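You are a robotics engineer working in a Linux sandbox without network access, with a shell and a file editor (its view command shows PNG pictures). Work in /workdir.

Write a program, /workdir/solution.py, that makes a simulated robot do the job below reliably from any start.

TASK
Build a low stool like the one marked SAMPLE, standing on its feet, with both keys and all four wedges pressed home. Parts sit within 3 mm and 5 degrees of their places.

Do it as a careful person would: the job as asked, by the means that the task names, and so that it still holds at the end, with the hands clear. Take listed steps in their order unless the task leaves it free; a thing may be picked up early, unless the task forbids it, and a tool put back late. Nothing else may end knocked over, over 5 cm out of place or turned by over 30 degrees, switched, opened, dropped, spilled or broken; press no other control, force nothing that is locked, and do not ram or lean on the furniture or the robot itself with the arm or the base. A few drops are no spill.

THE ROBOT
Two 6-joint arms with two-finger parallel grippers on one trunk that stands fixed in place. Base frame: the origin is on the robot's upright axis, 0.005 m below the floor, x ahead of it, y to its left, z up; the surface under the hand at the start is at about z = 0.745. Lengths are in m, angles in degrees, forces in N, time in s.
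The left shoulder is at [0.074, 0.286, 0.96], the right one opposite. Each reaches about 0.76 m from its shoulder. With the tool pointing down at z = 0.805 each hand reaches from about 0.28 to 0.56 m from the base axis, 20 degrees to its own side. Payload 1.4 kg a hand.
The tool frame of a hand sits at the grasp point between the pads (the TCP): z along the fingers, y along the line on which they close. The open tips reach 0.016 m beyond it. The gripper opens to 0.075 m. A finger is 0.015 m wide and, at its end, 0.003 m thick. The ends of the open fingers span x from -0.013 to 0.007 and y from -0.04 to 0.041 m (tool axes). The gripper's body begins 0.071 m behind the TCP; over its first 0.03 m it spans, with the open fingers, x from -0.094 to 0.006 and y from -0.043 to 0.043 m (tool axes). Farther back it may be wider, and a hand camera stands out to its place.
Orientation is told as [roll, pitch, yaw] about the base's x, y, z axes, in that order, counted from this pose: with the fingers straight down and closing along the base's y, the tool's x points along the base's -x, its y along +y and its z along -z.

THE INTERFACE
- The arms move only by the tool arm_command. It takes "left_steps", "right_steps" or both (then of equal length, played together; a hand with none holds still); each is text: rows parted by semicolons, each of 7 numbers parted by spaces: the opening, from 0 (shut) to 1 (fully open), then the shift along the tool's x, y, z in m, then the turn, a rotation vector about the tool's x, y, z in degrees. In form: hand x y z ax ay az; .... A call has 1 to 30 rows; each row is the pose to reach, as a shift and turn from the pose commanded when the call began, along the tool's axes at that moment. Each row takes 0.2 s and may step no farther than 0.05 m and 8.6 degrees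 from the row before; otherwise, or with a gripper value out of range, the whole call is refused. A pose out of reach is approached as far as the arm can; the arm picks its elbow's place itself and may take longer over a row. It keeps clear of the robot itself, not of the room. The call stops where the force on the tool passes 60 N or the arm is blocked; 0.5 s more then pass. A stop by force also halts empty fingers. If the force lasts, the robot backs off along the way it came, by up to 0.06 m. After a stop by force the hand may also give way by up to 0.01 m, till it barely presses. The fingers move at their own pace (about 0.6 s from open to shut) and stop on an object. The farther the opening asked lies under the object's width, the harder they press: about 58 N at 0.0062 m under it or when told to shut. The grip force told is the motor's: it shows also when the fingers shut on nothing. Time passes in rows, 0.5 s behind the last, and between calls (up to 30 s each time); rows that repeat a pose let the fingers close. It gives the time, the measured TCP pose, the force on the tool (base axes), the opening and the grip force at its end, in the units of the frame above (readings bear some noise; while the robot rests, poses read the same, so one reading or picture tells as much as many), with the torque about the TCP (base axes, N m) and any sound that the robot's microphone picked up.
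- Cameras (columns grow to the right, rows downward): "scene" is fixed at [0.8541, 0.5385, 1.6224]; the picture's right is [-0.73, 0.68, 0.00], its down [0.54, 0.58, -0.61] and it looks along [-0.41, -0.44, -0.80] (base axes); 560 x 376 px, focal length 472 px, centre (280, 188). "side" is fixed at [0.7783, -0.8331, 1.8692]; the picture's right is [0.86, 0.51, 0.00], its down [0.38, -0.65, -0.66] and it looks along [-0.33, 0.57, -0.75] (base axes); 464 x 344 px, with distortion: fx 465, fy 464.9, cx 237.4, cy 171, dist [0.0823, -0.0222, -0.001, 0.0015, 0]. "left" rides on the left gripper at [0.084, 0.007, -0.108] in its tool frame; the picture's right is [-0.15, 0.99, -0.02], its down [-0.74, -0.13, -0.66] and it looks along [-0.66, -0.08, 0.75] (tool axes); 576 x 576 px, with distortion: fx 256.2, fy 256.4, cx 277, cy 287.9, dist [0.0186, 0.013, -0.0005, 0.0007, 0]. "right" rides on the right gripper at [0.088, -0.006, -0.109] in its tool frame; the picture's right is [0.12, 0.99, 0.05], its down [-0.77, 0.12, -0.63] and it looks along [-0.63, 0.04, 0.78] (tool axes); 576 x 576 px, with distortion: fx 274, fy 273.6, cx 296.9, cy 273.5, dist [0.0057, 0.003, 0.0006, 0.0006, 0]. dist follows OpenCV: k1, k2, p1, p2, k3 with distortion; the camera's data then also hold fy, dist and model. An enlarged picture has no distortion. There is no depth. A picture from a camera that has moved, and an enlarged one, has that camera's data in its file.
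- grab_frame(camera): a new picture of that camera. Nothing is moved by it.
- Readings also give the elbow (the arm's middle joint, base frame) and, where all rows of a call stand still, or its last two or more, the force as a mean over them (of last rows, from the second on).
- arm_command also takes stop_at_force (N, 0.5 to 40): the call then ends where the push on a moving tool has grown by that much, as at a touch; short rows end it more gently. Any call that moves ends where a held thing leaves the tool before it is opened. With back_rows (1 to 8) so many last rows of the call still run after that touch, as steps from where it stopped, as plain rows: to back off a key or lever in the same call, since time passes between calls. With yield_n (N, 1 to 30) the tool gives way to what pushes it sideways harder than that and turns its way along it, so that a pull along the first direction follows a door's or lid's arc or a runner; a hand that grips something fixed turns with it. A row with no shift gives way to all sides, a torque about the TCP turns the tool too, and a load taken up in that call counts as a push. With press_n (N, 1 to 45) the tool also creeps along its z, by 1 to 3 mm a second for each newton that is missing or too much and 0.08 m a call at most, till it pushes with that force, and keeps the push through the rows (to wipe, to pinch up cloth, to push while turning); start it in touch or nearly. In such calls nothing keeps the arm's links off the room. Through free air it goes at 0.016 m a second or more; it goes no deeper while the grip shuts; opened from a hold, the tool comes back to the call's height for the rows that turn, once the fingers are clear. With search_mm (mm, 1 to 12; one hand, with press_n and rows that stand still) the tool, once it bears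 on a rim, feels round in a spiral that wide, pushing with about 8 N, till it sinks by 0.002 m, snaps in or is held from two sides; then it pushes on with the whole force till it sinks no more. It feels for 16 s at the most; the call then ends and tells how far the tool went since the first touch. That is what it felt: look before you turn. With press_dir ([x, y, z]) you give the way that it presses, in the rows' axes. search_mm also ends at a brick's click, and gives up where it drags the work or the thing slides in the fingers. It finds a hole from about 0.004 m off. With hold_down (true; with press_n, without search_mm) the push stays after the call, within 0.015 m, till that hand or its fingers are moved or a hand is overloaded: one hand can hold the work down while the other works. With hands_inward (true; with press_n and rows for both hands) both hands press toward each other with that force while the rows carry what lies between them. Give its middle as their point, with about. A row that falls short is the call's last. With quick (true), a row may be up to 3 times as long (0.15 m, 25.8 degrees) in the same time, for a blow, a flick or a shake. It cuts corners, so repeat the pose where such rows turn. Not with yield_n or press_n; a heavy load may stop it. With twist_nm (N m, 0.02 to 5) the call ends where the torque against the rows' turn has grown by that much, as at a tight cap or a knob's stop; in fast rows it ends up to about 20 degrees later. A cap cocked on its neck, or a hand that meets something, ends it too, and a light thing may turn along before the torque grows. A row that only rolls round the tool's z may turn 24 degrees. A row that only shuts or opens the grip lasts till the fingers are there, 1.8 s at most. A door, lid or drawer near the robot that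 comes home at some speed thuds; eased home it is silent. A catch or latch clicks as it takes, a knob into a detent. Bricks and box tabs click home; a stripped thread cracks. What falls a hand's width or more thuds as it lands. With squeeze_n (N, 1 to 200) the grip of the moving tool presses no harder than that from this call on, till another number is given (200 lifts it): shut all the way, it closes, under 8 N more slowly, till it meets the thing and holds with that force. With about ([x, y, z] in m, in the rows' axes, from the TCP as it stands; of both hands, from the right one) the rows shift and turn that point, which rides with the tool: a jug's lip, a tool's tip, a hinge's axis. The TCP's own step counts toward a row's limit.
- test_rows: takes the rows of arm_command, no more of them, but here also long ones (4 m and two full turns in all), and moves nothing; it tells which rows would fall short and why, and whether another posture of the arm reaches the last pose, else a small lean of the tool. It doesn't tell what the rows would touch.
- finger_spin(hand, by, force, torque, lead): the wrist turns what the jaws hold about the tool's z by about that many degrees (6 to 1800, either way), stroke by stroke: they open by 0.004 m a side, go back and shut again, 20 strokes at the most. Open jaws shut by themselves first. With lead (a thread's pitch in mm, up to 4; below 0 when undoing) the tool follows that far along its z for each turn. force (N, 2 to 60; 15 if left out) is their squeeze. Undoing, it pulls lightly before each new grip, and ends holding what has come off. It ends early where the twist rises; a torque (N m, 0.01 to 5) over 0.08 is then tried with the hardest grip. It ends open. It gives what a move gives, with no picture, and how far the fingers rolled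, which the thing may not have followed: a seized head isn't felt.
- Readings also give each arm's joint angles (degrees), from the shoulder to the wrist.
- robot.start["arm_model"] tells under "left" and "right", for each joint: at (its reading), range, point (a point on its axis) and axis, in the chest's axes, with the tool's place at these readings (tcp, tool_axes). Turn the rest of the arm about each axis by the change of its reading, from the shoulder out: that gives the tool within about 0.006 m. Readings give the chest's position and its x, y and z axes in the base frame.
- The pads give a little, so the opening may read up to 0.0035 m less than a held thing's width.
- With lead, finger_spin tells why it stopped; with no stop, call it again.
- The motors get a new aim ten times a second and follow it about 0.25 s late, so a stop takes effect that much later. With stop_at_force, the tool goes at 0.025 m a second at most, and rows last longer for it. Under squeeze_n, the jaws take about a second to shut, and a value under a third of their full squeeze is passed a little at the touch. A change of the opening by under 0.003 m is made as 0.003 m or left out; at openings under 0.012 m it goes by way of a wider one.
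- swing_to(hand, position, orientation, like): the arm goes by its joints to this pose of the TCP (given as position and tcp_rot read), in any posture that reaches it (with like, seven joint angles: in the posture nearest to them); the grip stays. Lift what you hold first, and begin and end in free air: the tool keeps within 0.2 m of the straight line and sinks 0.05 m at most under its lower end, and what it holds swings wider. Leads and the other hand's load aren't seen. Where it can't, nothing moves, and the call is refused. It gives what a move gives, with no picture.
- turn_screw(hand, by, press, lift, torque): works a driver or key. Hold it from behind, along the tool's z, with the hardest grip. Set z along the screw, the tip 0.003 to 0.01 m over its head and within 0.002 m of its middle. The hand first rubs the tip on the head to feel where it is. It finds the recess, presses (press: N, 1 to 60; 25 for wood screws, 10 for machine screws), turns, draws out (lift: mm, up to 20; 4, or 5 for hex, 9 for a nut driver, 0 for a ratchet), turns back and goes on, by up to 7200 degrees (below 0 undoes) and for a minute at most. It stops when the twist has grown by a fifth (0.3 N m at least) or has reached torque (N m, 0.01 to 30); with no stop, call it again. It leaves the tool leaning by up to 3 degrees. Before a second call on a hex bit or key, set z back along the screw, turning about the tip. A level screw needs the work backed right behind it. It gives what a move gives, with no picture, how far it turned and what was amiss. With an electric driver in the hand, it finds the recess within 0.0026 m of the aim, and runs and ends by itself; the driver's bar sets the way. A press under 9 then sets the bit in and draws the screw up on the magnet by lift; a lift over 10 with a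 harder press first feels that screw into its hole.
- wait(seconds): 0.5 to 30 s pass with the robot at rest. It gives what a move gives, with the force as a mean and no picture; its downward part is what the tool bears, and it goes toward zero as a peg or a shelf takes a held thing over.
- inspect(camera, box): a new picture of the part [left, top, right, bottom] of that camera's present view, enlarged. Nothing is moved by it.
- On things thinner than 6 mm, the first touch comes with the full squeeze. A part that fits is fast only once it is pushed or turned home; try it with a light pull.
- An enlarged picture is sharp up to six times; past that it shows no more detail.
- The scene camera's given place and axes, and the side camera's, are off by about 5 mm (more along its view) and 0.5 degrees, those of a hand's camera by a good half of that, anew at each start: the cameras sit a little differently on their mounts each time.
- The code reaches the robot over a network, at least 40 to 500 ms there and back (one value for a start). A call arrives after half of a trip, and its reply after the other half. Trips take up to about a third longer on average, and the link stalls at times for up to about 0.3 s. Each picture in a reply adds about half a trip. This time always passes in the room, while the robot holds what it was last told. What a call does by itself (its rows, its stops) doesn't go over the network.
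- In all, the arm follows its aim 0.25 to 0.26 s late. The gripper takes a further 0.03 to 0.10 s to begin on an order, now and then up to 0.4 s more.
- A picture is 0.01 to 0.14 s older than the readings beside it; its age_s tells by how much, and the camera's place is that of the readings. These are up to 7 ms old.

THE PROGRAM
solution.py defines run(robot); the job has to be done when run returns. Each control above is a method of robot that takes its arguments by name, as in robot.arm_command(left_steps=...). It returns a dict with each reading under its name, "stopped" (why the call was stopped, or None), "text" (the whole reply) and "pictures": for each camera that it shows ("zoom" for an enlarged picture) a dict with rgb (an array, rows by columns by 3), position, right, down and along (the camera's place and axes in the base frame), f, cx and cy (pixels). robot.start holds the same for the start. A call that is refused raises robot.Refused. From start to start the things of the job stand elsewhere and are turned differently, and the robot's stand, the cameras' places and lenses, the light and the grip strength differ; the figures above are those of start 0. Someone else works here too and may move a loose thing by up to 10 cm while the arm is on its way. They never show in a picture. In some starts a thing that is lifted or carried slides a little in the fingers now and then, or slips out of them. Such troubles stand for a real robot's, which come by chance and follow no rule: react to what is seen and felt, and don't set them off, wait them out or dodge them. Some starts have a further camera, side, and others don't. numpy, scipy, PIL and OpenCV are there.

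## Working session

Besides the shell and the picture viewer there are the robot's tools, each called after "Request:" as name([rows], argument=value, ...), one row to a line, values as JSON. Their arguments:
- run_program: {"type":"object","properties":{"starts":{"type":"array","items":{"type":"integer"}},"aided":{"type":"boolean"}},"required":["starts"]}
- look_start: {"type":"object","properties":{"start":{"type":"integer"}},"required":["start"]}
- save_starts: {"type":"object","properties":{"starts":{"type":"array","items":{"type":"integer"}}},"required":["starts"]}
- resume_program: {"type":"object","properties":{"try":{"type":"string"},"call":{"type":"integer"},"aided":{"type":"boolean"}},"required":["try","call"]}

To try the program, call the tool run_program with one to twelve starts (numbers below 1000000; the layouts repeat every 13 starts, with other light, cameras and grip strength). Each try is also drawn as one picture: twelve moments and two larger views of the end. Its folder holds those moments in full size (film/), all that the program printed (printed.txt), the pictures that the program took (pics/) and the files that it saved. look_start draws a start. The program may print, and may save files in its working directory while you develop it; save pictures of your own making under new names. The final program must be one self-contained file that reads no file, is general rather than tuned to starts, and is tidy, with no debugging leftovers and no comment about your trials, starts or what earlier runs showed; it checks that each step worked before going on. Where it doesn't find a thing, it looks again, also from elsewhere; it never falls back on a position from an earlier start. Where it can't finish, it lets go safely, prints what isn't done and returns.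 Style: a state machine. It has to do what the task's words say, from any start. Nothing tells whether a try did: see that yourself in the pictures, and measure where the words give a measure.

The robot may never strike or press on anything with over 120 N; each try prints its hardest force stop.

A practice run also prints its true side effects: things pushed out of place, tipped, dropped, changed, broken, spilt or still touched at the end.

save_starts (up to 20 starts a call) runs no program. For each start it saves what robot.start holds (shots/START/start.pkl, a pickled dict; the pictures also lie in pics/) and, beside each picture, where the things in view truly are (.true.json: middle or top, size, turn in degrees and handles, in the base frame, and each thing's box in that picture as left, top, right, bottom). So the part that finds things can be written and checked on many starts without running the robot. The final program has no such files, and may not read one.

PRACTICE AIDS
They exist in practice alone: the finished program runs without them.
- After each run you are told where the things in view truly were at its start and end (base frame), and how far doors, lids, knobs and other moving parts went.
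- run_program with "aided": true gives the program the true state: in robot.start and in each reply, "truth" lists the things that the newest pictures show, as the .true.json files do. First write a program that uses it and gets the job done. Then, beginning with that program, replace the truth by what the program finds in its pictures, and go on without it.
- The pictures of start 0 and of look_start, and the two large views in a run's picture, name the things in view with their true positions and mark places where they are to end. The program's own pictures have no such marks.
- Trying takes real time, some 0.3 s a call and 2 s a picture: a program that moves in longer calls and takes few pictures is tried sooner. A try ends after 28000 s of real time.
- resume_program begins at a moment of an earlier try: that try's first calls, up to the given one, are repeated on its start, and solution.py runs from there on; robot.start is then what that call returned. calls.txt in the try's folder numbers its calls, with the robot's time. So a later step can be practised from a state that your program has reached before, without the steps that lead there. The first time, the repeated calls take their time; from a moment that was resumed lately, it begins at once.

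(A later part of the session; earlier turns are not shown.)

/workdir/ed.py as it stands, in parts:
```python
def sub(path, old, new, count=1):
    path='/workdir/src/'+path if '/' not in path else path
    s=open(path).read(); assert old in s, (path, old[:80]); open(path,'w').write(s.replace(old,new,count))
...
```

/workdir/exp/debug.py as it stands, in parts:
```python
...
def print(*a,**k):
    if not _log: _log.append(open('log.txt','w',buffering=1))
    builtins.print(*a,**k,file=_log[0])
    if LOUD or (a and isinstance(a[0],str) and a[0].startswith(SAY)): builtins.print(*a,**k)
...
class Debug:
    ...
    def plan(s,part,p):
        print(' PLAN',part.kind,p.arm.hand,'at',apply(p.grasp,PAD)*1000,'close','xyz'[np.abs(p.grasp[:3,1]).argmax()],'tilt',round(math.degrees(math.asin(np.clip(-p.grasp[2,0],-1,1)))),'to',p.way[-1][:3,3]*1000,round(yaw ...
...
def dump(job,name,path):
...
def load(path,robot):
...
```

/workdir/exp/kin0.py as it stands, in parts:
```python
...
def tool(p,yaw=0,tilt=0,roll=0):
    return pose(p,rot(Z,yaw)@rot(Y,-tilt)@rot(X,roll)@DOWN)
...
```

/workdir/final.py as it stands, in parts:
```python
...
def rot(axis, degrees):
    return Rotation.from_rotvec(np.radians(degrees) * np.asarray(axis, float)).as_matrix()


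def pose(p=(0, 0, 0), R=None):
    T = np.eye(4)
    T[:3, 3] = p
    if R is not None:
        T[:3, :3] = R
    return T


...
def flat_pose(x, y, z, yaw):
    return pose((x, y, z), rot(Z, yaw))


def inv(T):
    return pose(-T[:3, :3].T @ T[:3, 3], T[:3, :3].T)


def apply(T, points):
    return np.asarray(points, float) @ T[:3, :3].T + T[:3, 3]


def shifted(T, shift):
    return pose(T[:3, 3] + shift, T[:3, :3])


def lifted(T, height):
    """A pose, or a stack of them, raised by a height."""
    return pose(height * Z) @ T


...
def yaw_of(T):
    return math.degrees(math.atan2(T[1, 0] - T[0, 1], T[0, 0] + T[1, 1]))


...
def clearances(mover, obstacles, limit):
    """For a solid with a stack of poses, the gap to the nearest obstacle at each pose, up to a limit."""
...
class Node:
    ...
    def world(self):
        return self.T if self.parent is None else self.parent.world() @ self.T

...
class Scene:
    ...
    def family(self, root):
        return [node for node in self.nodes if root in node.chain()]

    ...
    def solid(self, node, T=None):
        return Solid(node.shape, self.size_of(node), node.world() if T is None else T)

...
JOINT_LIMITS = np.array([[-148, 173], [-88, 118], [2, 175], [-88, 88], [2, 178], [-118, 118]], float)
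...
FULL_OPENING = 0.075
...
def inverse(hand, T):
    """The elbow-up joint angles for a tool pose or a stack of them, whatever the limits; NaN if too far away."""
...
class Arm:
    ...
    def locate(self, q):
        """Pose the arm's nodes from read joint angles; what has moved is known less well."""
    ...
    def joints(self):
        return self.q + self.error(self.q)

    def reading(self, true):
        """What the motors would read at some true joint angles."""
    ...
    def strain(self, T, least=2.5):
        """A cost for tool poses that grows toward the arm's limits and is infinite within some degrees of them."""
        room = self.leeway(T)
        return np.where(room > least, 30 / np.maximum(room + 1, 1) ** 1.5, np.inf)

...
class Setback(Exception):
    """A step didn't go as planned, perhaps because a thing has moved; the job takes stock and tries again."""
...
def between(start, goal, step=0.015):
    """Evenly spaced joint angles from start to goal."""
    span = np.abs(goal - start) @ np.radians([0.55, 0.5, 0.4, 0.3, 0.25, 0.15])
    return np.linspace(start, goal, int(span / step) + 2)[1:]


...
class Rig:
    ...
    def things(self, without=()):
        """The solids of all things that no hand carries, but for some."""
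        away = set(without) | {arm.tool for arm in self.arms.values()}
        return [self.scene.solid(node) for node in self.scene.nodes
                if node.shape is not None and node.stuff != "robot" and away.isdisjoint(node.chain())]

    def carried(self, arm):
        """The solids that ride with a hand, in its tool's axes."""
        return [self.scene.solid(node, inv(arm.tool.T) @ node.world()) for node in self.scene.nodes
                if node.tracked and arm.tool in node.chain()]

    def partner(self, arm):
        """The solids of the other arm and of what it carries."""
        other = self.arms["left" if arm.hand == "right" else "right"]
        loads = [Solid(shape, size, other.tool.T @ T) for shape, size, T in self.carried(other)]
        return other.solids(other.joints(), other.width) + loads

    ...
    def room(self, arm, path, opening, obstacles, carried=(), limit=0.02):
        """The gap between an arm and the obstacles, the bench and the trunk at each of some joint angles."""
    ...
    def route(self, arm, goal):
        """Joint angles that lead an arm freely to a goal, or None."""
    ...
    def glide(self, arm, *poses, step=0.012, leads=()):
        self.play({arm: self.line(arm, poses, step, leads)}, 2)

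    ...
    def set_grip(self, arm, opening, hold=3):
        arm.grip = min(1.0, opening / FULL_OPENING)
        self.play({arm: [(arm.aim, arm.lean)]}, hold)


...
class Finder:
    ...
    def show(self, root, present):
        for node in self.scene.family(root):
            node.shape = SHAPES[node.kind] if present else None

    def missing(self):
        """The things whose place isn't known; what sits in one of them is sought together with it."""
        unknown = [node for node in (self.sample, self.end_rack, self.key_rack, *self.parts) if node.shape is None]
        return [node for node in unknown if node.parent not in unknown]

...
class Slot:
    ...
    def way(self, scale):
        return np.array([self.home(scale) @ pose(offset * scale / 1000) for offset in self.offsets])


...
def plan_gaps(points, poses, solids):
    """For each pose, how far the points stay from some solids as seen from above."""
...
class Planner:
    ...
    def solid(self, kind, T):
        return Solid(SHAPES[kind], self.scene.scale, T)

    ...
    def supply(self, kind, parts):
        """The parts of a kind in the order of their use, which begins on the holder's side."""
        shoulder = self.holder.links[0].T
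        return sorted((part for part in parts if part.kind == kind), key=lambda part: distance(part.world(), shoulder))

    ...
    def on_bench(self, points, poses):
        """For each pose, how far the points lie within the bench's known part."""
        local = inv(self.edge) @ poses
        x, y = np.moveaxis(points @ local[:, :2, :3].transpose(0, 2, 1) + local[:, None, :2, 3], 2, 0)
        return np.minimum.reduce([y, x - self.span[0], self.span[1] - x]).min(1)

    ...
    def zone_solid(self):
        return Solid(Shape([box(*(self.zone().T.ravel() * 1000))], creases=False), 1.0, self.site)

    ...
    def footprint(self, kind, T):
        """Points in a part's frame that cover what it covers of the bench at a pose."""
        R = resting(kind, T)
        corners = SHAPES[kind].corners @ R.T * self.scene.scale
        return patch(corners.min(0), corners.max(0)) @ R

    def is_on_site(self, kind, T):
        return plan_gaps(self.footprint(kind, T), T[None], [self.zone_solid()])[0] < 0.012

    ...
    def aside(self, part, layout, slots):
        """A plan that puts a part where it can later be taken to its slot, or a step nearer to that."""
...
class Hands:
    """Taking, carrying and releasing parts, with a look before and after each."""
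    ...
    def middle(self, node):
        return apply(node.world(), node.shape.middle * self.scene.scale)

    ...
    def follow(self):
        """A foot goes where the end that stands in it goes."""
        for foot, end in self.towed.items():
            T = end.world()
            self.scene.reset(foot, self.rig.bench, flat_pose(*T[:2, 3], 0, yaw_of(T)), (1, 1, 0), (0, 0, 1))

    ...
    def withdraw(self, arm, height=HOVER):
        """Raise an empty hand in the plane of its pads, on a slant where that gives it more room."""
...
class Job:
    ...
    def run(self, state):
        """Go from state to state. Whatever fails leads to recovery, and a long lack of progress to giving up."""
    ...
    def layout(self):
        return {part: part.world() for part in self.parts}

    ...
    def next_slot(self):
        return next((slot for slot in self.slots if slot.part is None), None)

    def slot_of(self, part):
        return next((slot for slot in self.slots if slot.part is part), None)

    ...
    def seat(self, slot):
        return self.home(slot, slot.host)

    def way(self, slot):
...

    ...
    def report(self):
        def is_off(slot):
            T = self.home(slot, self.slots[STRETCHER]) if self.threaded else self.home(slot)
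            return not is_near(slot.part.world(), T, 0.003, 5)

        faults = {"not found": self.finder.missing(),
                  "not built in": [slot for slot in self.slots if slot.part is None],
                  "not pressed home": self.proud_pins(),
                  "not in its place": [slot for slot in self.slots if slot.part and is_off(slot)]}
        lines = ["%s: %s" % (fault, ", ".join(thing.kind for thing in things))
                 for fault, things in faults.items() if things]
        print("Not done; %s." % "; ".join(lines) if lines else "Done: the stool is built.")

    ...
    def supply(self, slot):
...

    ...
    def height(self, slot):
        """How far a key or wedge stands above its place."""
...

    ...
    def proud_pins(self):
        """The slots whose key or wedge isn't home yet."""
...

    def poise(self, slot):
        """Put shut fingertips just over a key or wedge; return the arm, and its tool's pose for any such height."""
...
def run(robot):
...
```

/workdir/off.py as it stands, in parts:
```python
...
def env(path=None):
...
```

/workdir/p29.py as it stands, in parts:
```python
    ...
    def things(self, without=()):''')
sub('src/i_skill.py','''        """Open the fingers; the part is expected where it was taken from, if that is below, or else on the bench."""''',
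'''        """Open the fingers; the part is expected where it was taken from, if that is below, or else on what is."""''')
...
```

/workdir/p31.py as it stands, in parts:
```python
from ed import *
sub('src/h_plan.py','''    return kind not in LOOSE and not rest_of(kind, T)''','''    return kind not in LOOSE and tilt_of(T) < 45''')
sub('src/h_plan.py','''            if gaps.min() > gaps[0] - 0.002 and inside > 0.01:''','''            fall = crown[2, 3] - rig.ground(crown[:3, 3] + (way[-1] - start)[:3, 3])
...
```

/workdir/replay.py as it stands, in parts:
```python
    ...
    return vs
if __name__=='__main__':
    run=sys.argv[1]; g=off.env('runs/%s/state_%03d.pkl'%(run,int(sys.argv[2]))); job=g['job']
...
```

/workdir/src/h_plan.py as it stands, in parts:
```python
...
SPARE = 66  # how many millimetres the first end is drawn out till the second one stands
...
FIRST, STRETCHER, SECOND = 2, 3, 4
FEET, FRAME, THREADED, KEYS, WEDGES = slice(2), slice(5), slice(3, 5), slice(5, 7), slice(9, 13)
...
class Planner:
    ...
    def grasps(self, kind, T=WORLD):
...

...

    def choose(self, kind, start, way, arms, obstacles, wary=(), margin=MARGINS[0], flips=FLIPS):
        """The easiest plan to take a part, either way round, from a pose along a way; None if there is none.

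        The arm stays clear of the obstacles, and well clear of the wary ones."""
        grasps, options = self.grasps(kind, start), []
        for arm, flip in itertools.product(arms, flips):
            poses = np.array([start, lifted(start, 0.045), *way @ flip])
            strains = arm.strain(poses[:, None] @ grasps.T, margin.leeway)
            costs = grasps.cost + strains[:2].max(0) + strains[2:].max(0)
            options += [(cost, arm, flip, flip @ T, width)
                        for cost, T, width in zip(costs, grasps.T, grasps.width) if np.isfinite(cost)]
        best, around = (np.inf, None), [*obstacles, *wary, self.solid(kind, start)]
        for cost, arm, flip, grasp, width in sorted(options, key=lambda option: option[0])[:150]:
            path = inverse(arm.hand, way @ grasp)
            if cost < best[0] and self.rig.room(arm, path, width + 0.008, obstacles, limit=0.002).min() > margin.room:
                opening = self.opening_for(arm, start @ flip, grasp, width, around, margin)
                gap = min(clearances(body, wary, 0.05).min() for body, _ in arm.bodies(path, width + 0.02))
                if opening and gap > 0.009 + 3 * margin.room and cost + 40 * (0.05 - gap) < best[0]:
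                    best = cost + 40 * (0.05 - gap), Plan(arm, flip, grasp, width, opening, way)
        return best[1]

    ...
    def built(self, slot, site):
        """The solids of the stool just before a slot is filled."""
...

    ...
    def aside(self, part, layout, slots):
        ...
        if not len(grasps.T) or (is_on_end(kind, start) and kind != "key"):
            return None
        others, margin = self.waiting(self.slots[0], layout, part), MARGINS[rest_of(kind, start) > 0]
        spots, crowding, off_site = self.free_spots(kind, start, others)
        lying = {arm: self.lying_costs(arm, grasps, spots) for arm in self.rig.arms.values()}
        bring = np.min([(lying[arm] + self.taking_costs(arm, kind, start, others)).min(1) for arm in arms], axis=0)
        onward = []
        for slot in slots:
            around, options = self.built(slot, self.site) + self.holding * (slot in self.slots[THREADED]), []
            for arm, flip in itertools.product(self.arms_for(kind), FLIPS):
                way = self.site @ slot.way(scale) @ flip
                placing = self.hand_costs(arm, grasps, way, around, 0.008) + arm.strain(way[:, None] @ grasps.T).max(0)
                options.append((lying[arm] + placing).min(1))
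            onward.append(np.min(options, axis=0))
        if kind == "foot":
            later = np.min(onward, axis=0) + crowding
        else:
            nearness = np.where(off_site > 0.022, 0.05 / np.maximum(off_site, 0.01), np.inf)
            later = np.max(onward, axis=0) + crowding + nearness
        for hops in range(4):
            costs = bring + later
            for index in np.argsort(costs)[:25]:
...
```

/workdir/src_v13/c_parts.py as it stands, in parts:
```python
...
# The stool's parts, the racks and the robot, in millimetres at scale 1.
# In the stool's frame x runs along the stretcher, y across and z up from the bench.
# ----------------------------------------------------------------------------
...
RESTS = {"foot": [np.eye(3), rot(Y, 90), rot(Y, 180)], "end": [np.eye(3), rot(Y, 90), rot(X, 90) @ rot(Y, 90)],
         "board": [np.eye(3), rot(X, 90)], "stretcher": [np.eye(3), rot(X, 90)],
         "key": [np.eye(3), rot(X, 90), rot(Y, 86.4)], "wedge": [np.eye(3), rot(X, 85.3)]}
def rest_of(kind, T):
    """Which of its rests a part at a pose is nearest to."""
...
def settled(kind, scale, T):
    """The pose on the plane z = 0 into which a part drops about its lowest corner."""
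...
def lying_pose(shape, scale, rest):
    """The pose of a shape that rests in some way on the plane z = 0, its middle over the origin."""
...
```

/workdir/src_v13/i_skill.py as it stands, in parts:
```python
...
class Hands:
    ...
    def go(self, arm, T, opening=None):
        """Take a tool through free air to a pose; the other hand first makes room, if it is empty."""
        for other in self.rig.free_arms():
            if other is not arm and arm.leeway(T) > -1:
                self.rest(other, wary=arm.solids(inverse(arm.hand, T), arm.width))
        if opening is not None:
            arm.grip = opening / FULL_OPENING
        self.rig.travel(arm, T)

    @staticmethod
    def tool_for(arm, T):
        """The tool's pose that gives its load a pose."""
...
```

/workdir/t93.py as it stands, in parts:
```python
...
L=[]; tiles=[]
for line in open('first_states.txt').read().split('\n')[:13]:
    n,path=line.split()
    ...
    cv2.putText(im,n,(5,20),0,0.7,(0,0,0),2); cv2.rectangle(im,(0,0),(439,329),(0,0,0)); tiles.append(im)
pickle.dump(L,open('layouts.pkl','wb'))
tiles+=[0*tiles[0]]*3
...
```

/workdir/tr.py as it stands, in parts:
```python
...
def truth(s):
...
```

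```bash
cd /workdir && sed -n 36,60p src/c_parts.py && cat > ksim.py <<'EOF'
"""kinematic offline harness: ksim.py MODE first last [step]   (perfect vision and arms, random drops, mixed layouts)"""
import off,sys,os,time,glob,pickle,traceback,numpy as np
FIRST_STATES=[l.split()[1] for l in open('first_states.txt').read().split('\n')[:13]]
def edge_of(n):
    f='edges.pkl'; E=pickle.load(open(f,'rb')) if os.path.exists(f) else {}
    if n not in E:
        for path in sorted(glob.glob(FIRST_STATES[n].replace('028','*'))):
            j=off.env(path)['job']
            if j.planner: break
        E[n]=j.planner.edge; pickle.dump(E,open(f,'wb'))
    return E[n]
class Quiet:
    def __bool__(s): return False
    def __gt__(s,o): return False
class Stop(BaseException): pass
class Ok(dict):
    def __contains__(s,k): return True
def make(n,mix=None,jitter=None,loud=False):
    edge=edge_of(n); g=off.env(FIRST_STATES[n]); job=g['job']; G=type('G',(),{k:staticmethod(v) if callable(v) else v for k,v in g.items() if not k.startswith('__')})
    g['DEBUG']=Quiet(); rig=job.rig; sc=job.scene; job.log=log=[]
    def say(*a):
        log.append(' '.join(map(str,a)))
        if loud: print(log[-1],flush=True)
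    g['print']=say; job.say=say
    if mix is not None:
        _,_,items=pickle.load(open('layouts.pkl','rb'))[mix]; F=job.finder.key_rack.T
        for p,(k,T) in zip([p for p in job.parts if p.kind in G.LOOSE]+[job.finder.sample],items): assert p.kind==k; p.T=F@T
    if jitter is not None:
        r=np.random.default_rng(jitter); D=G.pose((0.5,0,0),G.rot(G.Z,r.normal(0,2)))@G.pose((-0.5+r.normal(0,0.01),r.normal(0,0.03),0))
        for nd in sc.nodes:
            if nd.parent is rig.bench: nd.T=D@nd.T
        edge=D@edge
        for p in job.parts:
            if p.kind in G.LOOSE:
                for _ in range(30):
                    T=G.shifted(p.T@G.pose(R=G.rot(G.Z,r.normal(0,40 if p.kind=='foot' else 15))),np.r_[r.normal(0,(0.008,0.02)),0])
                    if G.clearances(sc.solid(p,(rig.bench.T@T)[None]),rig.things([p]),0.05)[0]>0.03: p.T=T; break
    job.truth={}; job.hook=None
    def rows(self,path,leads=()):
        self.lead=np.zeros(6); self.lean=np.zeros(6)
        return [(np.clip(self.reading(path[-1]),G.JOINT_LIMITS[:,0],G.JOINT_LIMITS[:,1]),self.lean)]
    def play(self,plans,hold=0):
        for arm,r in plans.items():
            arm.aim=r[-1][0]; arm.lean=np.zeros(6); arm.force=np.zeros(3)
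            arm.width=max(arm.grip*G.FULL_OPENING,arm.gripped-0.0007 if arm.load and arm.load not in job.truth else getattr(arm,'pending',0)-0.0007)
            arm.locate(arm.aim)
    take0=G.Hands.take
    def take(self,part,plan):
        plan.arm.pending=plan.width
        say('  take',part.kind,plan.arm.hand,(part.world()[:2,3]*1000).round(),round(G.yaw_of(part.world())),'rest',G.rest_of(part.kind,part.world()),'->',(plan.way[-1][:2,3]*1000).round(),round(G.yaw_of(plan.way[-1])))
        try: take0(self,part,plan)
        finally: plan.arm.pending=0
    def compare(self,*a,**k): self.follow(); return Ok()
    def find(self,view,lost=()):
        for p in self.missing():
            if p in job.truth: p.parent,p.T=rig.bench,job.truth.pop(p)
            elif p.parent is rig.bench and len(sc.family(p))==1: p.T=G.settled(p.kind,sc.scale,p.T)
            self.show(p,True)
    travel0=G.Rig.travel
    def travel(self,arm,T):
        if job.hook and arm.load and not job.slot_of(arm.load): job.hook(arm,T)
        travel0(self,arm,T)
    def drop(arm,T,r):
        stops=rig.route(arm,G.inverse(arm.hand,T)) or [arm.joints()]
        path=np.vstack([G.between(a,b) for a,b in zip([arm.joints(),*stops],stops)]); q=path[r.integers(len(path))]
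        rig.play({arm:arm.rows([q])}); p=arm.load; c=job.hands.middle(p); R=G.RESTS[p.kind]
        w={'foot':[2,1,2],'board':[5,1],'stretcher':[1,4],'end':[0,6,1],'key':[0,1,4],'wedge':[0,1,4]}[p.kind][:len(R)]; k=r.choice(len(R),p=np.array(w)/sum(w))
        for i in range(400):
            P=G.flat_pose(*(c[:2]+r.normal(0,0.025+0.0003*i,2)),0,r.uniform(0,360))@G.lying_pose(p.shape,sc.scale,R[k]); W=rig.bench.T@P
            if G.plan_gaps(job.planner.footprint(p.kind,W),W[None],rig.things()+[sc.solid(a.load) for a in rig.arms.values() if a.load and a is not arm])[0]>0.002 and job.planner.on_bench(p.shape.middle[None]*sc.scale,W[None])[0]>0.02: break
        job.truth[p]=P; arm.width=0
        job.what='%s rest %d at %s yaw %.0f'%(p.kind,k,(G.apply(W,p.shape.middle*sc.scale)[:2]*1000).round(),G.yaw_of(W[:3,:3]@R[k].T)); say('DROP',job.what)
        raise G.Setback('dropped')
    job.drop=drop
    def press(self,arm,point,forces=()): self.heard+='snap'; return True
    def drive_key(self):
        slot=self.proud_pins()[0]; arm,over=self.poise(slot); rig.glide(arm,over(-self.height(slot)))
        slot.part.T=G.inv(slot.part.parent.world())@self.seat(slot); rig.glide(arm,over(0.025)); slot.driven=True; self.hands.withdraw(arm,0.02); return self.next_step
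    g['Arm'].rows=rows; g['Arm'].trim=lambda *a:None
    R=g['Rig']; R.play=play; R.picture=lambda *a,**k:None; R.travel=travel; R.press=press; R.relax=lambda *a:None
    H=g['Hands']; H.take=take; H.compare=compare; H.pictures=lambda *a,**k:[None]
    F=g['Finder']; F.find=find; F.confirm=lambda *a:None; F.near_edge=lambda *a:edge
    g['Job'].drive_key=drive_key; g['Job'].inspect_stool=lambda s:s.report
    next0=g['Job'].next_step
    def next_step(self):
        if getattr(self,'until',None) and self.until(): raise Stop
        s=next0(self); say('>',s.__name__); return s
    g['Job'].next_step=next_step
    for arm in rig.arms.values(): arm.aim=arm.q.copy()
    return g,job
def outcome(job,start=0):
    L=job.log[start:]; S=[l[11:] for l in L if l.startswith('Setback') and 'dropped' not in l]
    return '%s takes %d %s'%('FAIL' if L[-1].startswith('Not done') else 'ok',sum(l.startswith('  take') for l in L),{s:S.count(s) for s in S} or '')
def plain(seed,loud=False):
    n,mix=seed%13,(seed//13+seed)%13
    g,job=make(n,mix if seed>=13 else None,seed if seed>=169 else None,loud); t=time.time(); job.run(job.next_step)
    print('layout',seed,(n,mix),outcome(job),'%.0fs'%(time.time()-t),flush=True); return g,job
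def drops(seed,only=None):
    g,job=make(seed%13,None,seed,only is not None); count=[0]
    def hook(arm,T):
        count[0]+=1
        if only is not None and count[0]!=only: return
        if only is None and os.fork(): os.wait(); return
        job.hook=None; job.mark=len(job.log); job.t=time.time(); i=job.slots.index(job.next_slot())
        job.until=(lambda:job.threaded) if i<5 else (lambda:job.slots[i].part is not None)
        job.drop(arm,T,np.random.default_rng([seed,count[0]]))
    job.hook=hook
    try: job.run(job.next_step)
    except Stop: pass
    if job.hook is None:
        print('drop',seed,count[0],job.what,outcome(job,job.mark),'%.0fs'%(time.time()-job.t),flush=True)
        if only is None: os._exit(0)
    else: print('base',seed,outcome(job),flush=True)
    return g,job
if __name__=='__main__':
    for seed in range(*map(int,sys.argv[2:])): globals()[sys.argv[1]](seed)
EOF
python3 - <<'EOF'
import ksim
for n in range(13): ksim.edge_of(n)
ksim.plain(6,True)
EOF
```

```text
    pieces["sample"] = mirrored(trestle, X) + mirrored(seat, Y) + [box(-85, 85, -12, 12, 56, 100)]
    return {kind: Shape(solid) for kind, solid in pieces.items()}


SHAPES = make_part_shapes()
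PINS = ("key", "wedge")  # the parts of dark wood
# The ways in which a part may rest: upright first, then each a quarter turn farther from it.
RESTS = {"foot": [np.eye(3), rot(Y, 90), rot(Y, 180)], "end": [np.eye(3), rot(Y, 90), rot(X, 90) @ rot(Y, 90)],
         "board": [np.eye(3), rot(X, 90)], "stretcher": [np.eye(3), rot(X, 90)],
         "key": [np.eye(3), rot(X, 90), rot(Y, 86.4)], "wedge": [np.eye(3), rot(X, 85.3)]}


def rest_of(kind, T):
    """Which of its rests a part at a pose is nearest to."""
    return int(np.argmax([R[2] @ T[2, :3] for R in RESTS[kind]]))


def resting(kind, T):
    """The turn of the rest that a part at a pose is nearest to, either way round."""
    return max((R @ rot(Z, yaw) for R in RESTS[kind] for yaw in (0, 180)), key=lambda R: R[2] @ T[2, :3])


def settled(kind, scale, T):
    """The pose on the plane z = 0 into which a part drops about its lowest corner."""
    corners, rest = SHAPES[kind].corners * scale, resting(kind, T)
> measure_bench
  take board right [472.  14.] 173 rest 0 -> [ 474. -620.] 169
> clear_site
  take foot right [ 495. -199.] 16 rest 0 -> [381. -45.] -100
> clear_site
  take foot left [532. 315.] 1 rest 0 -> [ 349. -225.] -100
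> fetch_part
  take end right [ 433. -446.] 78 rest 0 -> [381. -45.] -100
> set_end
> bring_near
  take end left [381. -45.] -100 rest 0 -> [392.  18.] -100
> fetch_part
  take stretcher right [ 456. -335.] 163 rest 0 -> [376. -72.] -100
> fit_stretcher
> level_stretcher
> fetch_part
  take end right [ 418. -522.] 78 rest 0 -> [ 349. -225.] -100
> set_end
> thread_second_end
  take end right [ 349. -225.] -100 rest 0 -> [ 353. -202.] -100
> fetch_part
  take key right [ 299. -448.] -102 rest 0 -> [384. -29.] -100
> start_pin
> drive_key
> fetch_part
  take key right [ 288. -505.] -102 rest 0 -> [ 346. -241.] -100
> start_pin
> drive_key
> fetch_part
  take board left [569. 122.] 168 rest 0 -> [ 333. -129.] -100
> lay_board
> fetch_part
  take board right [ 474. -620.] 169 rest 0 -> [ 397. -141.] -100
> lay_board
> fetch_part
  take wedge right [ 257. -393.] -102 rest 0 -> [349. -39.] -100
> start_pin
> fetch_part
  take wedge right [ 247. -439.] -102 rest 0 -> [413. -50.] -100
> start_pin
> fetch_part
  take wedge right [ 238. -484.] -102 rest 0 -> [ 317. -220.] -100
> start_pin
> fetch_part
  take wedge right [ 229. -529.] -102 rest 0 -> [ 381. -231.] -100
> start_pin
> <lambda>
Done: the stool is built.
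layout 6 (6, 6) ok takes 16  23s
```

```bash
cd /workdir && sed -i "s/'wedge':\[0,1,4\]/'wedge':[0,1]/" ksim.py && (timeout 570 python3 ksim.py plain 170 400 7 > k1.txt 2>&1 &) ; timeout 570 python3 ksim.py drops 6 19 > k2.txt 2>&1; cat k1.txt k2.txt | cut -c1-250
```

```text
layout 170 (1, 1) ok takes 17  22s
layout 177 (8, 8) ok takes 15  19s
layout 184 (2, 3) ok takes 15  18s
layout 191 (9, 10) ok takes 15  15s
layout 198 (3, 5) FAIL takes 30 {'fetch_part: no free way for the left arm': 18} 36s
layout 205 (10, 12) ok takes 15  15s
layout 212 (4, 7) ok takes 15  15s
layout 219 (11, 1) ok takes 16  20s
layout 226 (5, 9) ok takes 16  28s
layout 233 (12, 3) ok takes 15  15s
layout 240 (6, 11) ok takes 16  32s
layout 247 (0, 6) FAIL takes 19 {'clear_site: no free way for the left arm': 18} 24s
layout 254 (7, 0) ok takes 15  21s
layout 261 (1, 8) ok takes 16  19s
layout 268 (8, 2) ok takes 14  13s
layout 275 (2, 10) FAIL takes 0 {'choose_site: there is no place to build the stool': 17} 133s
layout 282 (9, 4) ok takes 15  15s
layout 289 (3, 12) ok takes 16  17s
layout 296 (10, 6) ok takes 15  15s
/workdir/ksim.py:103: DeprecationWarning: This process (pid=20584) is multi-threaded, use of fork() may lead to deadlocks in the child.
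  if only is None and os.fork(): os.wait(); return
drop 6 1 board rest 0 at [516. -66.] yaw 160 ok takes 8  10s
drop 6 2 foot rest 0 at [ 374. -165.] yaw 49 ok takes 7  6s
drop 6 3 foot rest 0 at [575. 193.] yaw 36 ok takes 6  5s
drop 6 4 foot rest 0 at [418.  15.] yaw -150 ok takes 5  3s
drop 6 5 end rest 2 at [ 476. -340.] yaw -166 FAIL takes 35  157s
drop 6 6 stretcher rest 1 at [ 344. -165.] yaw 169 ok takes 4  5s
drop 6 7 end rest 1 at [ 434. -373.] yaw -13 ok takes 3  1s
drop 6 8 key rest 2 at [ 367. -551.] yaw 68 ok takes 1  0s
drop 6 9 key rest 2 at [ 374. -329.] yaw 38 ok takes 2  6s
drop 6 10 board rest 1 at [533. 101.] yaw -47 ok takes 2  2s
drop 6 11 board rest 0 at [ 501. -242.] yaw -115 ok takes 2  5s
drop 6 12 wedge rest 1 at [ 315. -401.] yaw 14 ok takes 1  0s
drop 6 13 wedge rest 1 at [ 392. -526.] yaw 111 ok takes 1  1s
drop 6 14 wedge rest 1 at [ 364. -395.] yaw 11 ok takes 1  0s
drop 6 15 wedge rest 1 at [ 389. -380.] yaw 17 ok takes 1  0s
base 6 ok takes 16 
drop 7 1 stretcher rest 0 at [ 540. -239.] yaw 27 ok takes 7  5s
drop 7 2 foot rest 1 at [377. 352.] yaw 90 ok takes 7  5s
drop 7 3 foot rest 2 at [ 507. -219.] yaw 119 ok takes 8  7s
drop 7 4 end rest 1 at [603. -87.] yaw -31 FAIL takes 73  79s
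drop 7 5 stretcher rest 1 at [ 525. -251.] yaw -156 FAIL takes 19 {'fetch_part: no free way for the right arm': 14} 47s
drop 7 6 end rest 1 at [561. -68.] yaw -35 ok takes 5  4s
drop 7 7 key rest 1 at [ 591. -355.] yaw 26 ok takes 3  2s
drop 7 8 key rest 2 at [ 509. -300.] yaw 28 FAIL takes 0  89s
drop 7 9 board rest 1 at [565.  77.] yaw -159 ok takes 2  3s
drop 7 10 board rest 0 at [573. -48.] yaw 116 ok takes 2  3s
drop 7 11 wedge rest 1 at [369.  34.] yaw 136 FAIL takes 16 {'clear_litter: no free way for the left arm': 16} 9s
drop 7 12 wedge rest 1 at [525. -45.] yaw -25 ok takes 1  9s
drop 7 13 wedge rest 1 at [ 462. -434.] yaw 48 ok takes 1  0s
drop 7 14 wedge rest 1 at [ 575. -308.] yaw 34 ok takes 2  5s
base 7 ok takes 15 
drop 8 1 stretcher rest 1 at [ 658. -434.] yaw 45 ok takes 9  9s
drop 8 2 foot rest 1 at [515. -62.] yaw 46 ok takes 7  4s
drop 8 3 foot rest 1 at [524. -23.] yaw -27 ok takes 6  4s
drop 8 4 end rest 1 at [549. -59.] yaw -65 ok takes 5  2s
drop 8 5 stretcher rest 1 at [ 616. -482.] yaw 152 ok takes 4  4s
```

```bash
cd /workdir && cat > k1.py <<'EOF'
import ksim,sys,numpy as np
a=sys.argv[1:]
make0=ksim.make
def make(*x,**k):
    g,job=make0(*x,**k); R=g['Rig']; route0=R.route
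    def route(self,arm,goal):
        r=route0(self,arm,goal)
        if r is None:
            opening=arm.gripped if arm.load else max(arm.width,arm.grip*g['FULL_OPENING'])
            for nm,obs in (('things',self.things()),('partner',self.partner(arm)),('none',[])):
                print('     NOROUTE',nm,self.room(arm,[arm.joints(),goal],opening,obs,self.carried(arm),0.03)*1000,end='')
            print('\n       from',arm.tool.T[:3,3]*1000,arm.joints(),'to',g['forward'](arm.hand,goal)[:3,3]*1000,goal,opening)
        return r
    R.route=route
    return g,job
ksim.make=make
if len(a)==1: ksim.plain(int(a[0]),True)
else: ksim.drops(int(a[0]),int(a[1]))
EOF
(python3 k1.py 198 | head -50 | tail -22) & python3 k1.py 247 | head -16 > a.txt; wait; cat a.txt; python3 k1.py 7 5 | sed -n '/DROP/,$p' | head -30;  python3 k1.py 7 11 | sed -n '/DROP/,$p' | head -20
```

```text
> fetch_part
  take board left [414. 355.] 176 rest 0 -> [318.  45.] -90
> lay_board
> fetch_part
  take board left [509. 473.] 2 rest 0 -> [382.  45.] -90
> lay_board
> fetch_part
  take wedge left [ 290. -141.] -94 rest 0 -> [318. 136.] -90
     NOROUTE things [23.4 -3.6]     NOROUTE partner [30.  20.1]     NOROUTE none [30.  20.1]
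       from [382.5  46.3 926.6] [ 37.8  28.   80.7  61.4  77.4 -51.1] to [ 290.9 -140.7  824.9] [60.3 61.7 45.7 68.5 96.2 56. ] 0.062536
Setback in fetch_part: no free way for the left arm
> fetch_part
  take wedge left [ 290. -141.] -94 rest 0 -> [318. 136.] -90
     NOROUTE things [23.4 -3.6]     NOROUTE partner [30.  20.1]     NOROUTE none [30.  20.1]
       from [382.5  46.3 926.6] [ 37.8  28.   80.7  61.4  77.4 -51.1] to [ 290.9 -140.7  824.9] [60.3 61.7 45.7 68.5 96.2 56. ] 0.062536
Setback in fetch_part: no free way for the left arm
> fetch_part
  take wedge left [ 290. -141.] -94 rest 0 -> [318. 136.] -90
     NOROUTE things [23.4 -3.6]     NOROUTE partner [30.  20.1]     NOROUTE none [30.  20.1]
       from [382.5  46.3 926.6] [ 37.8  28.   80.7  61.4  77.4 -51.1] to [ 290.9 -140.7  824.9] [60.3 61.7 45.7 68.5 96.2 56. ] 0.062536
Setback in fetch_part: no free way for the left arm
> fetch_part
> measure_bench
  take stretcher right [ 480. -203.] 167 rest 0 -> [ 431. -477.] -179
> clear_site
  take foot left [505. -28.] 14 rest 0 -> [366.  17.] -100
     NOROUTE things [30. -5.]     NOROUTE partner [30. 30.]     NOROUTE none [30. 30.]
       from [ 291.5  340.3 1022. ] [-10.   -9.9 102.9  78.   77.8 -53.8] to [509.  -43.6 813.5] [ 34.   59.6  55.2  40.2  69.3 -37.2] 0.075
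Setback in clear_site: no free way for the left arm
> clear_site
  take foot left [505. -28.] 14 rest 0 -> [366.  17.] -100
     NOROUTE things [30. -5.]     NOROUTE partner [30. 30.]     NOROUTE none [30. 30.]
       from [ 291.5  340.3 1022. ] [-10.   -9.9 102.9  78.   77.8 -53.8] to [509.  -43.6 813.5] [ 34.   59.6  55.2  40.2  69.3 -37.2] 0.075
Setback in clear_site: no free way for the left arm
> clear_site
  take foot left [505. -28.] 14 rest 0 -> [366.  17.] -100
     NOROUTE things [30. -5.]     NOROUTE partner [30. 30.]     NOROUTE none [30. 30.]
       from [ 291.5  340.3 1022. ] [-10.   -9.9 102.9  78.   77.8 -53.8] to [509.  -43.6 813.5] [ 34.   59.6  55.2  40.2  69.3 -37.2] 0.075
DROP stretcher rest 1 at [ 525. -251.] yaw -156
Setback in fit_stretcher: dropped
> search
> tip_part
  take stretcher right [ 534. -270.] -156 rest 1 -> [593. -23.] 115
> bring_near
  take stretcher left [592. -23.] 115 rest 0 -> [350. 367.] -121
> bring_near
  take end left [400.  45.] -70 rest 0 -> [400.  45.] -70
> fetch_part
  take stretcher right [350. 367.] -121 rest 0 -> [433. -43.] -70
     NOROUTE things [30.  16.9]     NOROUTE partner [30.  12.8]     NOROUTE none [30. 30.]
       from [ 290. -340. 1020.] [-10.  -10.1 103.5  77.8  77.8 -54. ] to [311.9 301.6 820.2] [68.5 66.9 46.9 20.5 96.6  6.4] 0.057648
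Setback in fetch_part: no free way for the right arm
> fetch_part
  take stretcher right [350. 367.] -121 rest 0 -> [433. -43.] -70
     NOROUTE things [30.  16.9]     NOROUTE partner [30.  12.8]     NOROUTE none [30. 30.]
       from [ 290. -340. 1020.] [-10.  -10.1 103.5  77.8  77.8 -54. ] to [311.9 301.6 820.2] [68.5 66.9 46.9 20.5 96.6  6.4] 0.057648
Setback in fetch_part: no free way for the right arm
> fetch_part
  take stretcher right [350. 367.] -121 rest 0 -> [433. -43.] -70
     NOROUTE things [30.  16.9]     NOROUTE partner [30.  12.8]     NOROUTE none [30. 30.]
       from [ 290. -340. 1020.] [-10.  -10.1 103.5  77.8  77.8 -54. ] to [311.9 301.6 820.2] [68.5 66.9 46.9 20.5 96.6  6.4] 0.057648
Setback in fetch_part: no free way for the right arm
> fetch_part
  take stretcher right [350. 367.] -121 rest 0 -> [433. -43.] -70
     NOROUTE things [30.  16.9]     NOROUTE partner [30.  12.8]     NOROUTE none [30. 30.]
       from [ 290. -340. 1020.] [-10.  -10.1 103.5  77.8  77.8 -54. ] to [311.9 301.6 820.2] [68.5 66.9 46.9 20.5 96.6  6.4] 0.057648
Setback in fetch_part: no free way for the right arm
> fetch_part
DROP wedge rest 1 at [369.  34.] yaw 136
Setback in start_pin: dropped
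> search
> clear_litter
  take wedge left [356.  22.] 136 rest 1 -> [345. 412.] -7
     NOROUTE things [30. -9.]     NOROUTE partner [30. 30.]     NOROUTE none [30. 30.]
       from [ 290.  340. 1020.] [-10.  -10.1 103.5  77.8  77.8 -54. ] to [379.9  46.1 810.5] [22.4 52.3 79.  60.7 62.3 65.4] 0.064552
Setback in clear_litter: no free way for the left arm
> clear_litter
  take wedge left [356.  22.] 136 rest 1 -> [345. 412.] -7
     NOROUTE things [30. -9.]     NOROUTE partner [30. 30.]     NOROUTE none [30. 30.]
       from [ 290.  340. 1020.] [-10.  -10.1 103.5  77.8  77.8 -54. ] to [379.9  46.1 810.5] [22.4 52.3 79.  60.7 62.3 65.4] 0.064552
Setback in clear_litter: no free way for the left arm
> clear_litter
  take wedge left [356.  22.] 136 rest 1 -> [345. 412.] -7
     NOROUTE things [30. -9.]     NOROUTE partner [30. 30.]     NOROUTE none [30. 30.]
       from [ 290.  340. 1020.] [-10.  -10.1 103.5  77.8  77.8 -54. ] to [379.9  46.1 810.5] [22.4 52.3 79.  60.7 62.3 65.4] 0.064552
Setback in clear_litter: no free way for the left arm
> clear_litter
  take wedge left [356.  22.] 136 rest 1 -> [345. 412.] -7Traceback (most recent call last):
  File "solution.py", line 2640, in run
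    return self.search
                ^^^^^^
  File "/workdir/ksim.py", line 87, in next_step
    s=next0(self); say('>',s.__name__); return s
                   ~~~^^^^^^^^^^^^^^^^
  File "/workdir/ksim.py", line 23, in say
    if loud: print(log[-1],flush=True)
             ~~~~~^^^^^^^^^^^^^^^^^^^^
BrokenPipeError: [Errno 32] Broken pipe

During handling of the above exception, another exception occurred:

Traceback (most recent call last):
  File "/workdir/k1.py", line 17, in <module>
    if len(a)==1: ksim.plain(int(a[0]),True)
                  ~~~~~~~~~~^^^^^^^^^^^^^^^^
  File "/workdir/ksim.py", line 96, in plain
    g,job=make(n,mix if seed>=13 else None,seed if seed>=169 else None,loud); t=time.time(); job.run(job.next_step)
                                                                                             ~~~~~~~^^^^^^^^^^^^^^^
  File "solution.py", line 2642, in run
    return self.measure_bench
        ^^^^^^^^^^^^^^^^^^^^^
  File "/workdir/ksim.py", line 23, in say
    if loud: print(log[-1],flush=True)
             ~~~~~^^^^^^^^^^^^^^^^^^^^
BrokenPipeError: [Errno 32] Broken pipe
Exception ignored on flushing sys.stdout:
BrokenPipeError: [Errno 32] Broken pipe
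Traceback (most recent call last):
  File "solution.py", line 2640, in run
    return self.search
                ^^^^^^
  File "solution.py", line 3030, in fetch_part
    hands, slot, arm = self.hands, self.next_slot(), self.carrier()
            ^^^^^^^^^^^^^^^^^^^^^^^^^^^^
  File "solution.py", line 2494, in fetch
    part = arm.load
  File "/workdir/ksim.py", line 50, in take
    say('  take',part.kind,plan.arm.hand,(part.world()[:2,3]*1000).round(),round(G.yaw_of(part.world())),'rest',G.rest_of(part.kind,part.world()),'->',(plan.way[-1][:2,3]*1000).round(),round(G.yaw_of(plan.way[-1])))
    ~~~^^^^^^^^^^^^^^^^^^^^^^^^^^^^^^^^^^^^^^^^^^^^^^^^^^^^^^^^^^^^^^^^^^^^^^^^^^^^^^^^^^^^^^^^^^^^^^^^^^^^^^^^^^^^^^^^^^^^^^^^^^^^^^^^^^^^^^^^^^^^^^^^^^^^^^^^^^^^^^^^^^^^^^^^^^^^^^^^^^^^^^^^^^^^^^^^^^^^^^^^^^^^^^^^
  File "/workdir/ksim.py", line 23, in say
    if loud: print(log[-1],flush=True)
             ~~~~~^^^^^^^^^^^^^^^^^^^^
BrokenPipeError: [Errno 32] Broken pipe

During handling of the above exception, another exception occurred:

Traceback (most recent call last):
  File "/workdir/k1.py", line 17, in <module>
    if len(a)==1: ksim.plain(int(a[0]),True)
                  ~~~~~~~~~~^^^^^^^^^^^^^^^^
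  File "/workdir/ksim.py", line 96, in plain
    g,job=make(n,mix if seed>=13 else None,seed if seed>=169 else None,loud); t=time.time(); job.run(job.next_step)
                                                                                             ~~~~~~~^^^^^^^^^^^^^^^
  File "solution.py", line 2642, in run
    return self.measure_bench
        ^^^^^^^^^^^^^^^^^^^^^
  File "/workdir/ksim.py", line 23, in say
    if loud: print(log[-1],flush=True)
             ~~~~~^^^^^^^^^^^^^^^^^^^^
BrokenPipeError: [Errno 32] Broken pipe
Exception ignored on flushing sys.stdout:
BrokenPipeError: [Errno 32] Broken pipe
```

```bash
cd /workdir && cat > e20.py <<'EOF'
from ed import *
sub('src/i_skill.py','''            arm.grip = opening / FULL_OPENING
        self.rig.travel(arm, T)
''','''            arm.grip = opening / FULL_OPENING
            if self.rig.room(arm, [inverse(arm.hand, T)], arm.width, self.rig.things())[0] < 0.003:
                self.rig.set_grip(arm, opening)
        self.rig.travel(arm, T)
''')
sub('src/i_skill.py','''"""Take a tool through free air to a pose; the other hand first makes room, if it is empty."""''',
'''"""Take a tool through free air to a pose; the other hand first makes room, if it is empty.

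        The fingers go to an opening on the way, or beforehand where it is tight."""''')
sub('src/h_plan.py','''    def choose(self, kind,''','''    def crossing(self, arm, tools):
        """An infinite cost for the tool poses at which the builder would reach past the hand on the first end."""
        end = apply(self.site, (self.slots[FIRST].place - SPARE * X) * self.scene.scale / 1000)
        beyond = np.cross(end - arm.shoulder, tools[..., :3, 3] - arm.shoulder)[..., 2] * arm.side < 0
        return np.where(beyond & (arm is self.builder), np.inf, 0.0)

    def choose(self, kind,''')
sub('src/h_plan.py','''            poses = np.array([start, lifted(start, 0.045), *way @ flip])
            strains = arm.strain(poses[:, None] @ grasps.T, margin.leeway)
''','''            tools = np.array([start, lifted(start, 0.045), *way @ flip])[:, None] @ grasps.T
            strains = arm.strain(tools, margin.leeway) + (self.crossing(arm, tools) if wary else 0)
''')
sub('src/h_plan.py','''            around, options = self.built(slot, self.site) + self.holding * (slot in self.slots[THREADED]), []
''','''            wary = self.holding * (slot in self.slots[THREADED])
            around, options = self.built(slot, self.site) + wary, []
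''')
sub('src/h_plan.py','''                options.append((lying[arm] + placing).min(1))
''','''                taking = lying[arm] + (self.crossing(arm, spots[:, None] @ grasps.T) if wary else 0)
                options.append((taking + placing).min(1))
''')
EOF
cat ed.py; PYTHONPATH=. python3 e20.py; (python3 k1.py 7 5 2>&1| sed -n '/DROP/,$p' | head -30;  python3 k1.py 7 11 2>&1| sed -n '/DROP/,$p' | head -20; timeout 60 python3 k1.py 7 4 2>&1| sed -n '/DROP/,$p' | head -20) > a.txt & timeout 100 python3 k1.py 6 5 2>&1| sed -n '/DROP/,$p' | head -30; wait; cat a.txt
```

```text
def sub(path, old, new, count=1):
    path='/workdir/src/'+path if '/' not in path else path
    s=open(path).read(); assert old in s, (path, old[:80]); open(path,'w').write(s.replace(old,new,count))
def cut(path, start, stop, new):
    """replace from start up to (not including) stop"""
    path='/workdir/src/'+path if '/' not in path else path
    s=open(path).read(); a=s.index(start); b=s.index(stop,a) if stop else len(s)
    open(path,'w').write(s[:a]+new+s[b:])
DROP end rest 2 at [ 476. -340.] yaw -166
Setback in set_end: dropped
> search
> tip_part
  take end right [ 529. -327.] -76 rest 2 -> [521. 228.] -164
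> fetch_part
  take end right [ 458. -600.] 80 rest 0 -> [396. -90.] -100
> set_end
> bring_near
  take end left [396. -90.] -100 rest 0 -> [407. -27.] -100
> fetch_part
  take stretcher right [ 500. -430.] 165 rest 0 -> [ 391. -117.] -100
> fit_stretcher
> level_stretcher
> fetch_part
  take end left [516. 212.] 161 rest 1 -> [500. 196.] -160
> bring_near
  take end right [500. 196.] -160 rest 1 -> [ 642. -488.] 132
> bring_near
  take end left [406. -35.] -100 rest 0 -> [407. -27.] -100
> level_stretcher
> fetch_part
  take end right [ 642. -488.] 132 rest 1 -> [ 364. -270.] -100
> set_end
> thread_second_end
  take end right [ 364. -270.] -100 rest 0 -> [ 368. -247.] -100
drop 6 5 end rest 2 at [ 476. -340.] yaw -166 ok takes 9  5s
DROP stretcher rest 1 at [ 525. -251.] yaw -156
Setback in fit_stretcher: dropped
> search
> tip_part
  take stretcher right [ 534. -270.] -156 rest 1 -> [593. -23.] 115
> bring_near
  take stretcher left [592. -23.] 115 rest 0 -> [ 687. -187.] 142
> bring_near
  take end left [400.  45.] -70 rest 0 -> [400.  45.] -70
> fetch_part
  take stretcher right [ 687. -187.] 142 rest 0 -> [433. -43.] -70
> fit_stretcher
> level_stretcher
> fetch_part
  take end right [ 685. -392.] 105 rest 0 -> [ 487. -194.] -70
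> set_end
> thread_second_end
drop 7 5 stretcher rest 1 at [ 525. -251.] yaw -156 ok takes 5  5s
DROP wedge rest 1 at [369.  34.] yaw 136
Setback in start_pin: dropped
> search
> clear_litter
  take wedge left [356.  22.] 136 rest 1 -> [345. 412.] -7
> fetch_part
  take wedge left [345. 412.] -7 rest 1 -> [391. -28.] -70
> start_pin
drop 7 11 wedge rest 1 at [369.  34.] yaw 136 ok takes 2  2s
DROP end rest 1 at [603. -87.] yaw -31
Setback in set_end: dropped
> search
> clear_litter
  take end right [556. -58.] -31 rest 1 -> [525.  60.] 30
> clear_litter
  take end left [525.  60.] 30 rest 1 -> [352. 446.] -84
> fetch_part
  take end right [ 685. -392.] 105 rest 0 -> [423. -16.] -70
> set_end
> bring_near
  take end left [423. -16.] -70 rest 0 -> [400.  45.] -70
> fetch_part
  take stretcher right [ 588. -241.] 20 rest 0 -> [433. -43.] -70
> fit_stretcher
> level_stretcher
> fetch_part
  take end left [352. 446.] -84 rest 1 -> [421. 401.] -175
> bring_near
  take end left [421. 401.] -175 rest 1 -> [421. 401.] -175
```

```bash
cd /workdir && cat > k2.py <<'EOF'
"""k2.py seed count takes script: stop before the n-th take after the drop's planning and run a snippet"""
import ksim,sys,numpy as np
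a=sys.argv[1:]
make0=ksim.make
def make(*x,**k):
    g,job=make0(*x,**k); J=g['Job']; n0=J.next_step
    def next_step(self):
        if (self.hook is None) and sum(l.startswith('>') for l in self.log[getattr(self,'mark',0):])>=int(a[2]): raise ksim.Stop
        return n0(self)
    J.next_step=next_step; make.last=g,job
    return g,job
ksim.make=make
try: ksim.drops(int(a[0]),int(a[1])) if int(a[1]) else ksim.plain(int(a[0]),True)
except ksim.Stop: pass
g,job=make.last; g['print']=print; g.update(pl=job.planner,rig=job.rig,sc=job.scene)
def draw(extra=(),out='m.png'):
    cv2=g['cv2']; im=np.full((600,1000,3),255,np.uint8)
    def px(P): return np.int32(np.c_[500-P[:,1]*600,600-P[:,0]*600])
    for shape,size,T in job.rig.things(): cv2.polylines(im,[cv2.convexHull(px(g['apply'](T,shape.corners*size)))],True,(0,0,0))
    for shape,size,T in extra: cv2.polylines(im,[cv2.convexHull(px(g['apply'](T,shape.corners*size)))],True,(0,0,255))
    cv2.polylines(im,[px(g['apply'](job.planner.edge,np.array([[job.planner.span[0],0.6,0],[job.planner.span[0],0,0],[job.planner.span[1],0,0],[job.planner.span[1],0.6,0]])))],False,(0,150,0))
    for s in (1,-1): cv2.circle(im,tuple(px(np.array([[0.06,0.3*s]]))[0].tolist()),8,(255,0,0)); cv2.circle(im,tuple(px(np.array([[0.06,0.3*s]]))[0].tolist()),360,(255,0,0))
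    cv2.imwrite(out,im)
g['draw']=draw
exec(sys.stdin.read(),g)
EOF
python3 k2.py 7 4 11 <<'EOF' | tail -40
slot=job.next_slot(); part=job.supply(slot)[0]; layout=job.layout()
r0=Planner.is_ready; c0=Planner.choose; seen=[]
def is_ready(s,p,T,*a):
    r=r0(s,p,T,*a); print('ready',T[:2,3]*1000,round(yaw_of(T)),bool(r),s.is_on_site(p.kind,T)); seen.append(s.solid(p.kind,T)); return r
Planner.is_ready=is_ready
pl.aside(part,layout,[slot]); draw(seen+[pl.zone_solid()])
EOF
```

```text
> measure_bench
  take stretcher right [ 410. -150.] 110 rest 0 -> [ 588. -241.] 20
> clear_site
  take foot left [317. 423.] 117 rest 0 -> [423. -16.] -70
> clear_site
  take foot right [593. -96.] 49 rest 0 -> [ 487. -194.] -70
> fetch_part
  take end right [ 665. -315.] 105 rest 0 -> [423. -16.] -70
> set_end
DROP end rest 1 at [603. -87.] yaw -31
Setback in set_end: dropped
> search
> clear_litter
  take end right [556. -58.] -31 rest 1 -> [525.  60.] 30
> clear_litter
  take end left [525.  60.] 30 rest 1 -> [352. 446.] -84
> fetch_part
  take end right [ 685. -392.] 105 rest 0 -> [423. -16.] -70
> set_end
> bring_near
  take end left [423. -16.] -70 rest 0 -> [400.  45.] -70
> fetch_part
  take stretcher right [ 588. -241.] 20 rest 0 -> [433. -43.] -70
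> fit_stretcher
> level_stretcher
> fetch_part
  take end left [352. 446.] -84 rest 1 -> [421. 401.] -175
> bring_near
  take end left [421. 401.] -175 rest 1 -> [421. 401.] -175
drop 7 4 end rest 1 at [603. -87.] yaw -31 ok takes 7  9s
ready [661.8 128.4] -154 False False
ready [670.1 143.7] -141 False False
ready [662.  106.9] -161 False False
ready [638.4 101.3] -158 False False
ready [666.4 115.2] -142 False False
ready [640.4  86.6] -154 False False
ready [658.5 138.2] -133 False False
ready [636.  127.1] -140 False False
ready [688.6 170.9] -135 False False
```

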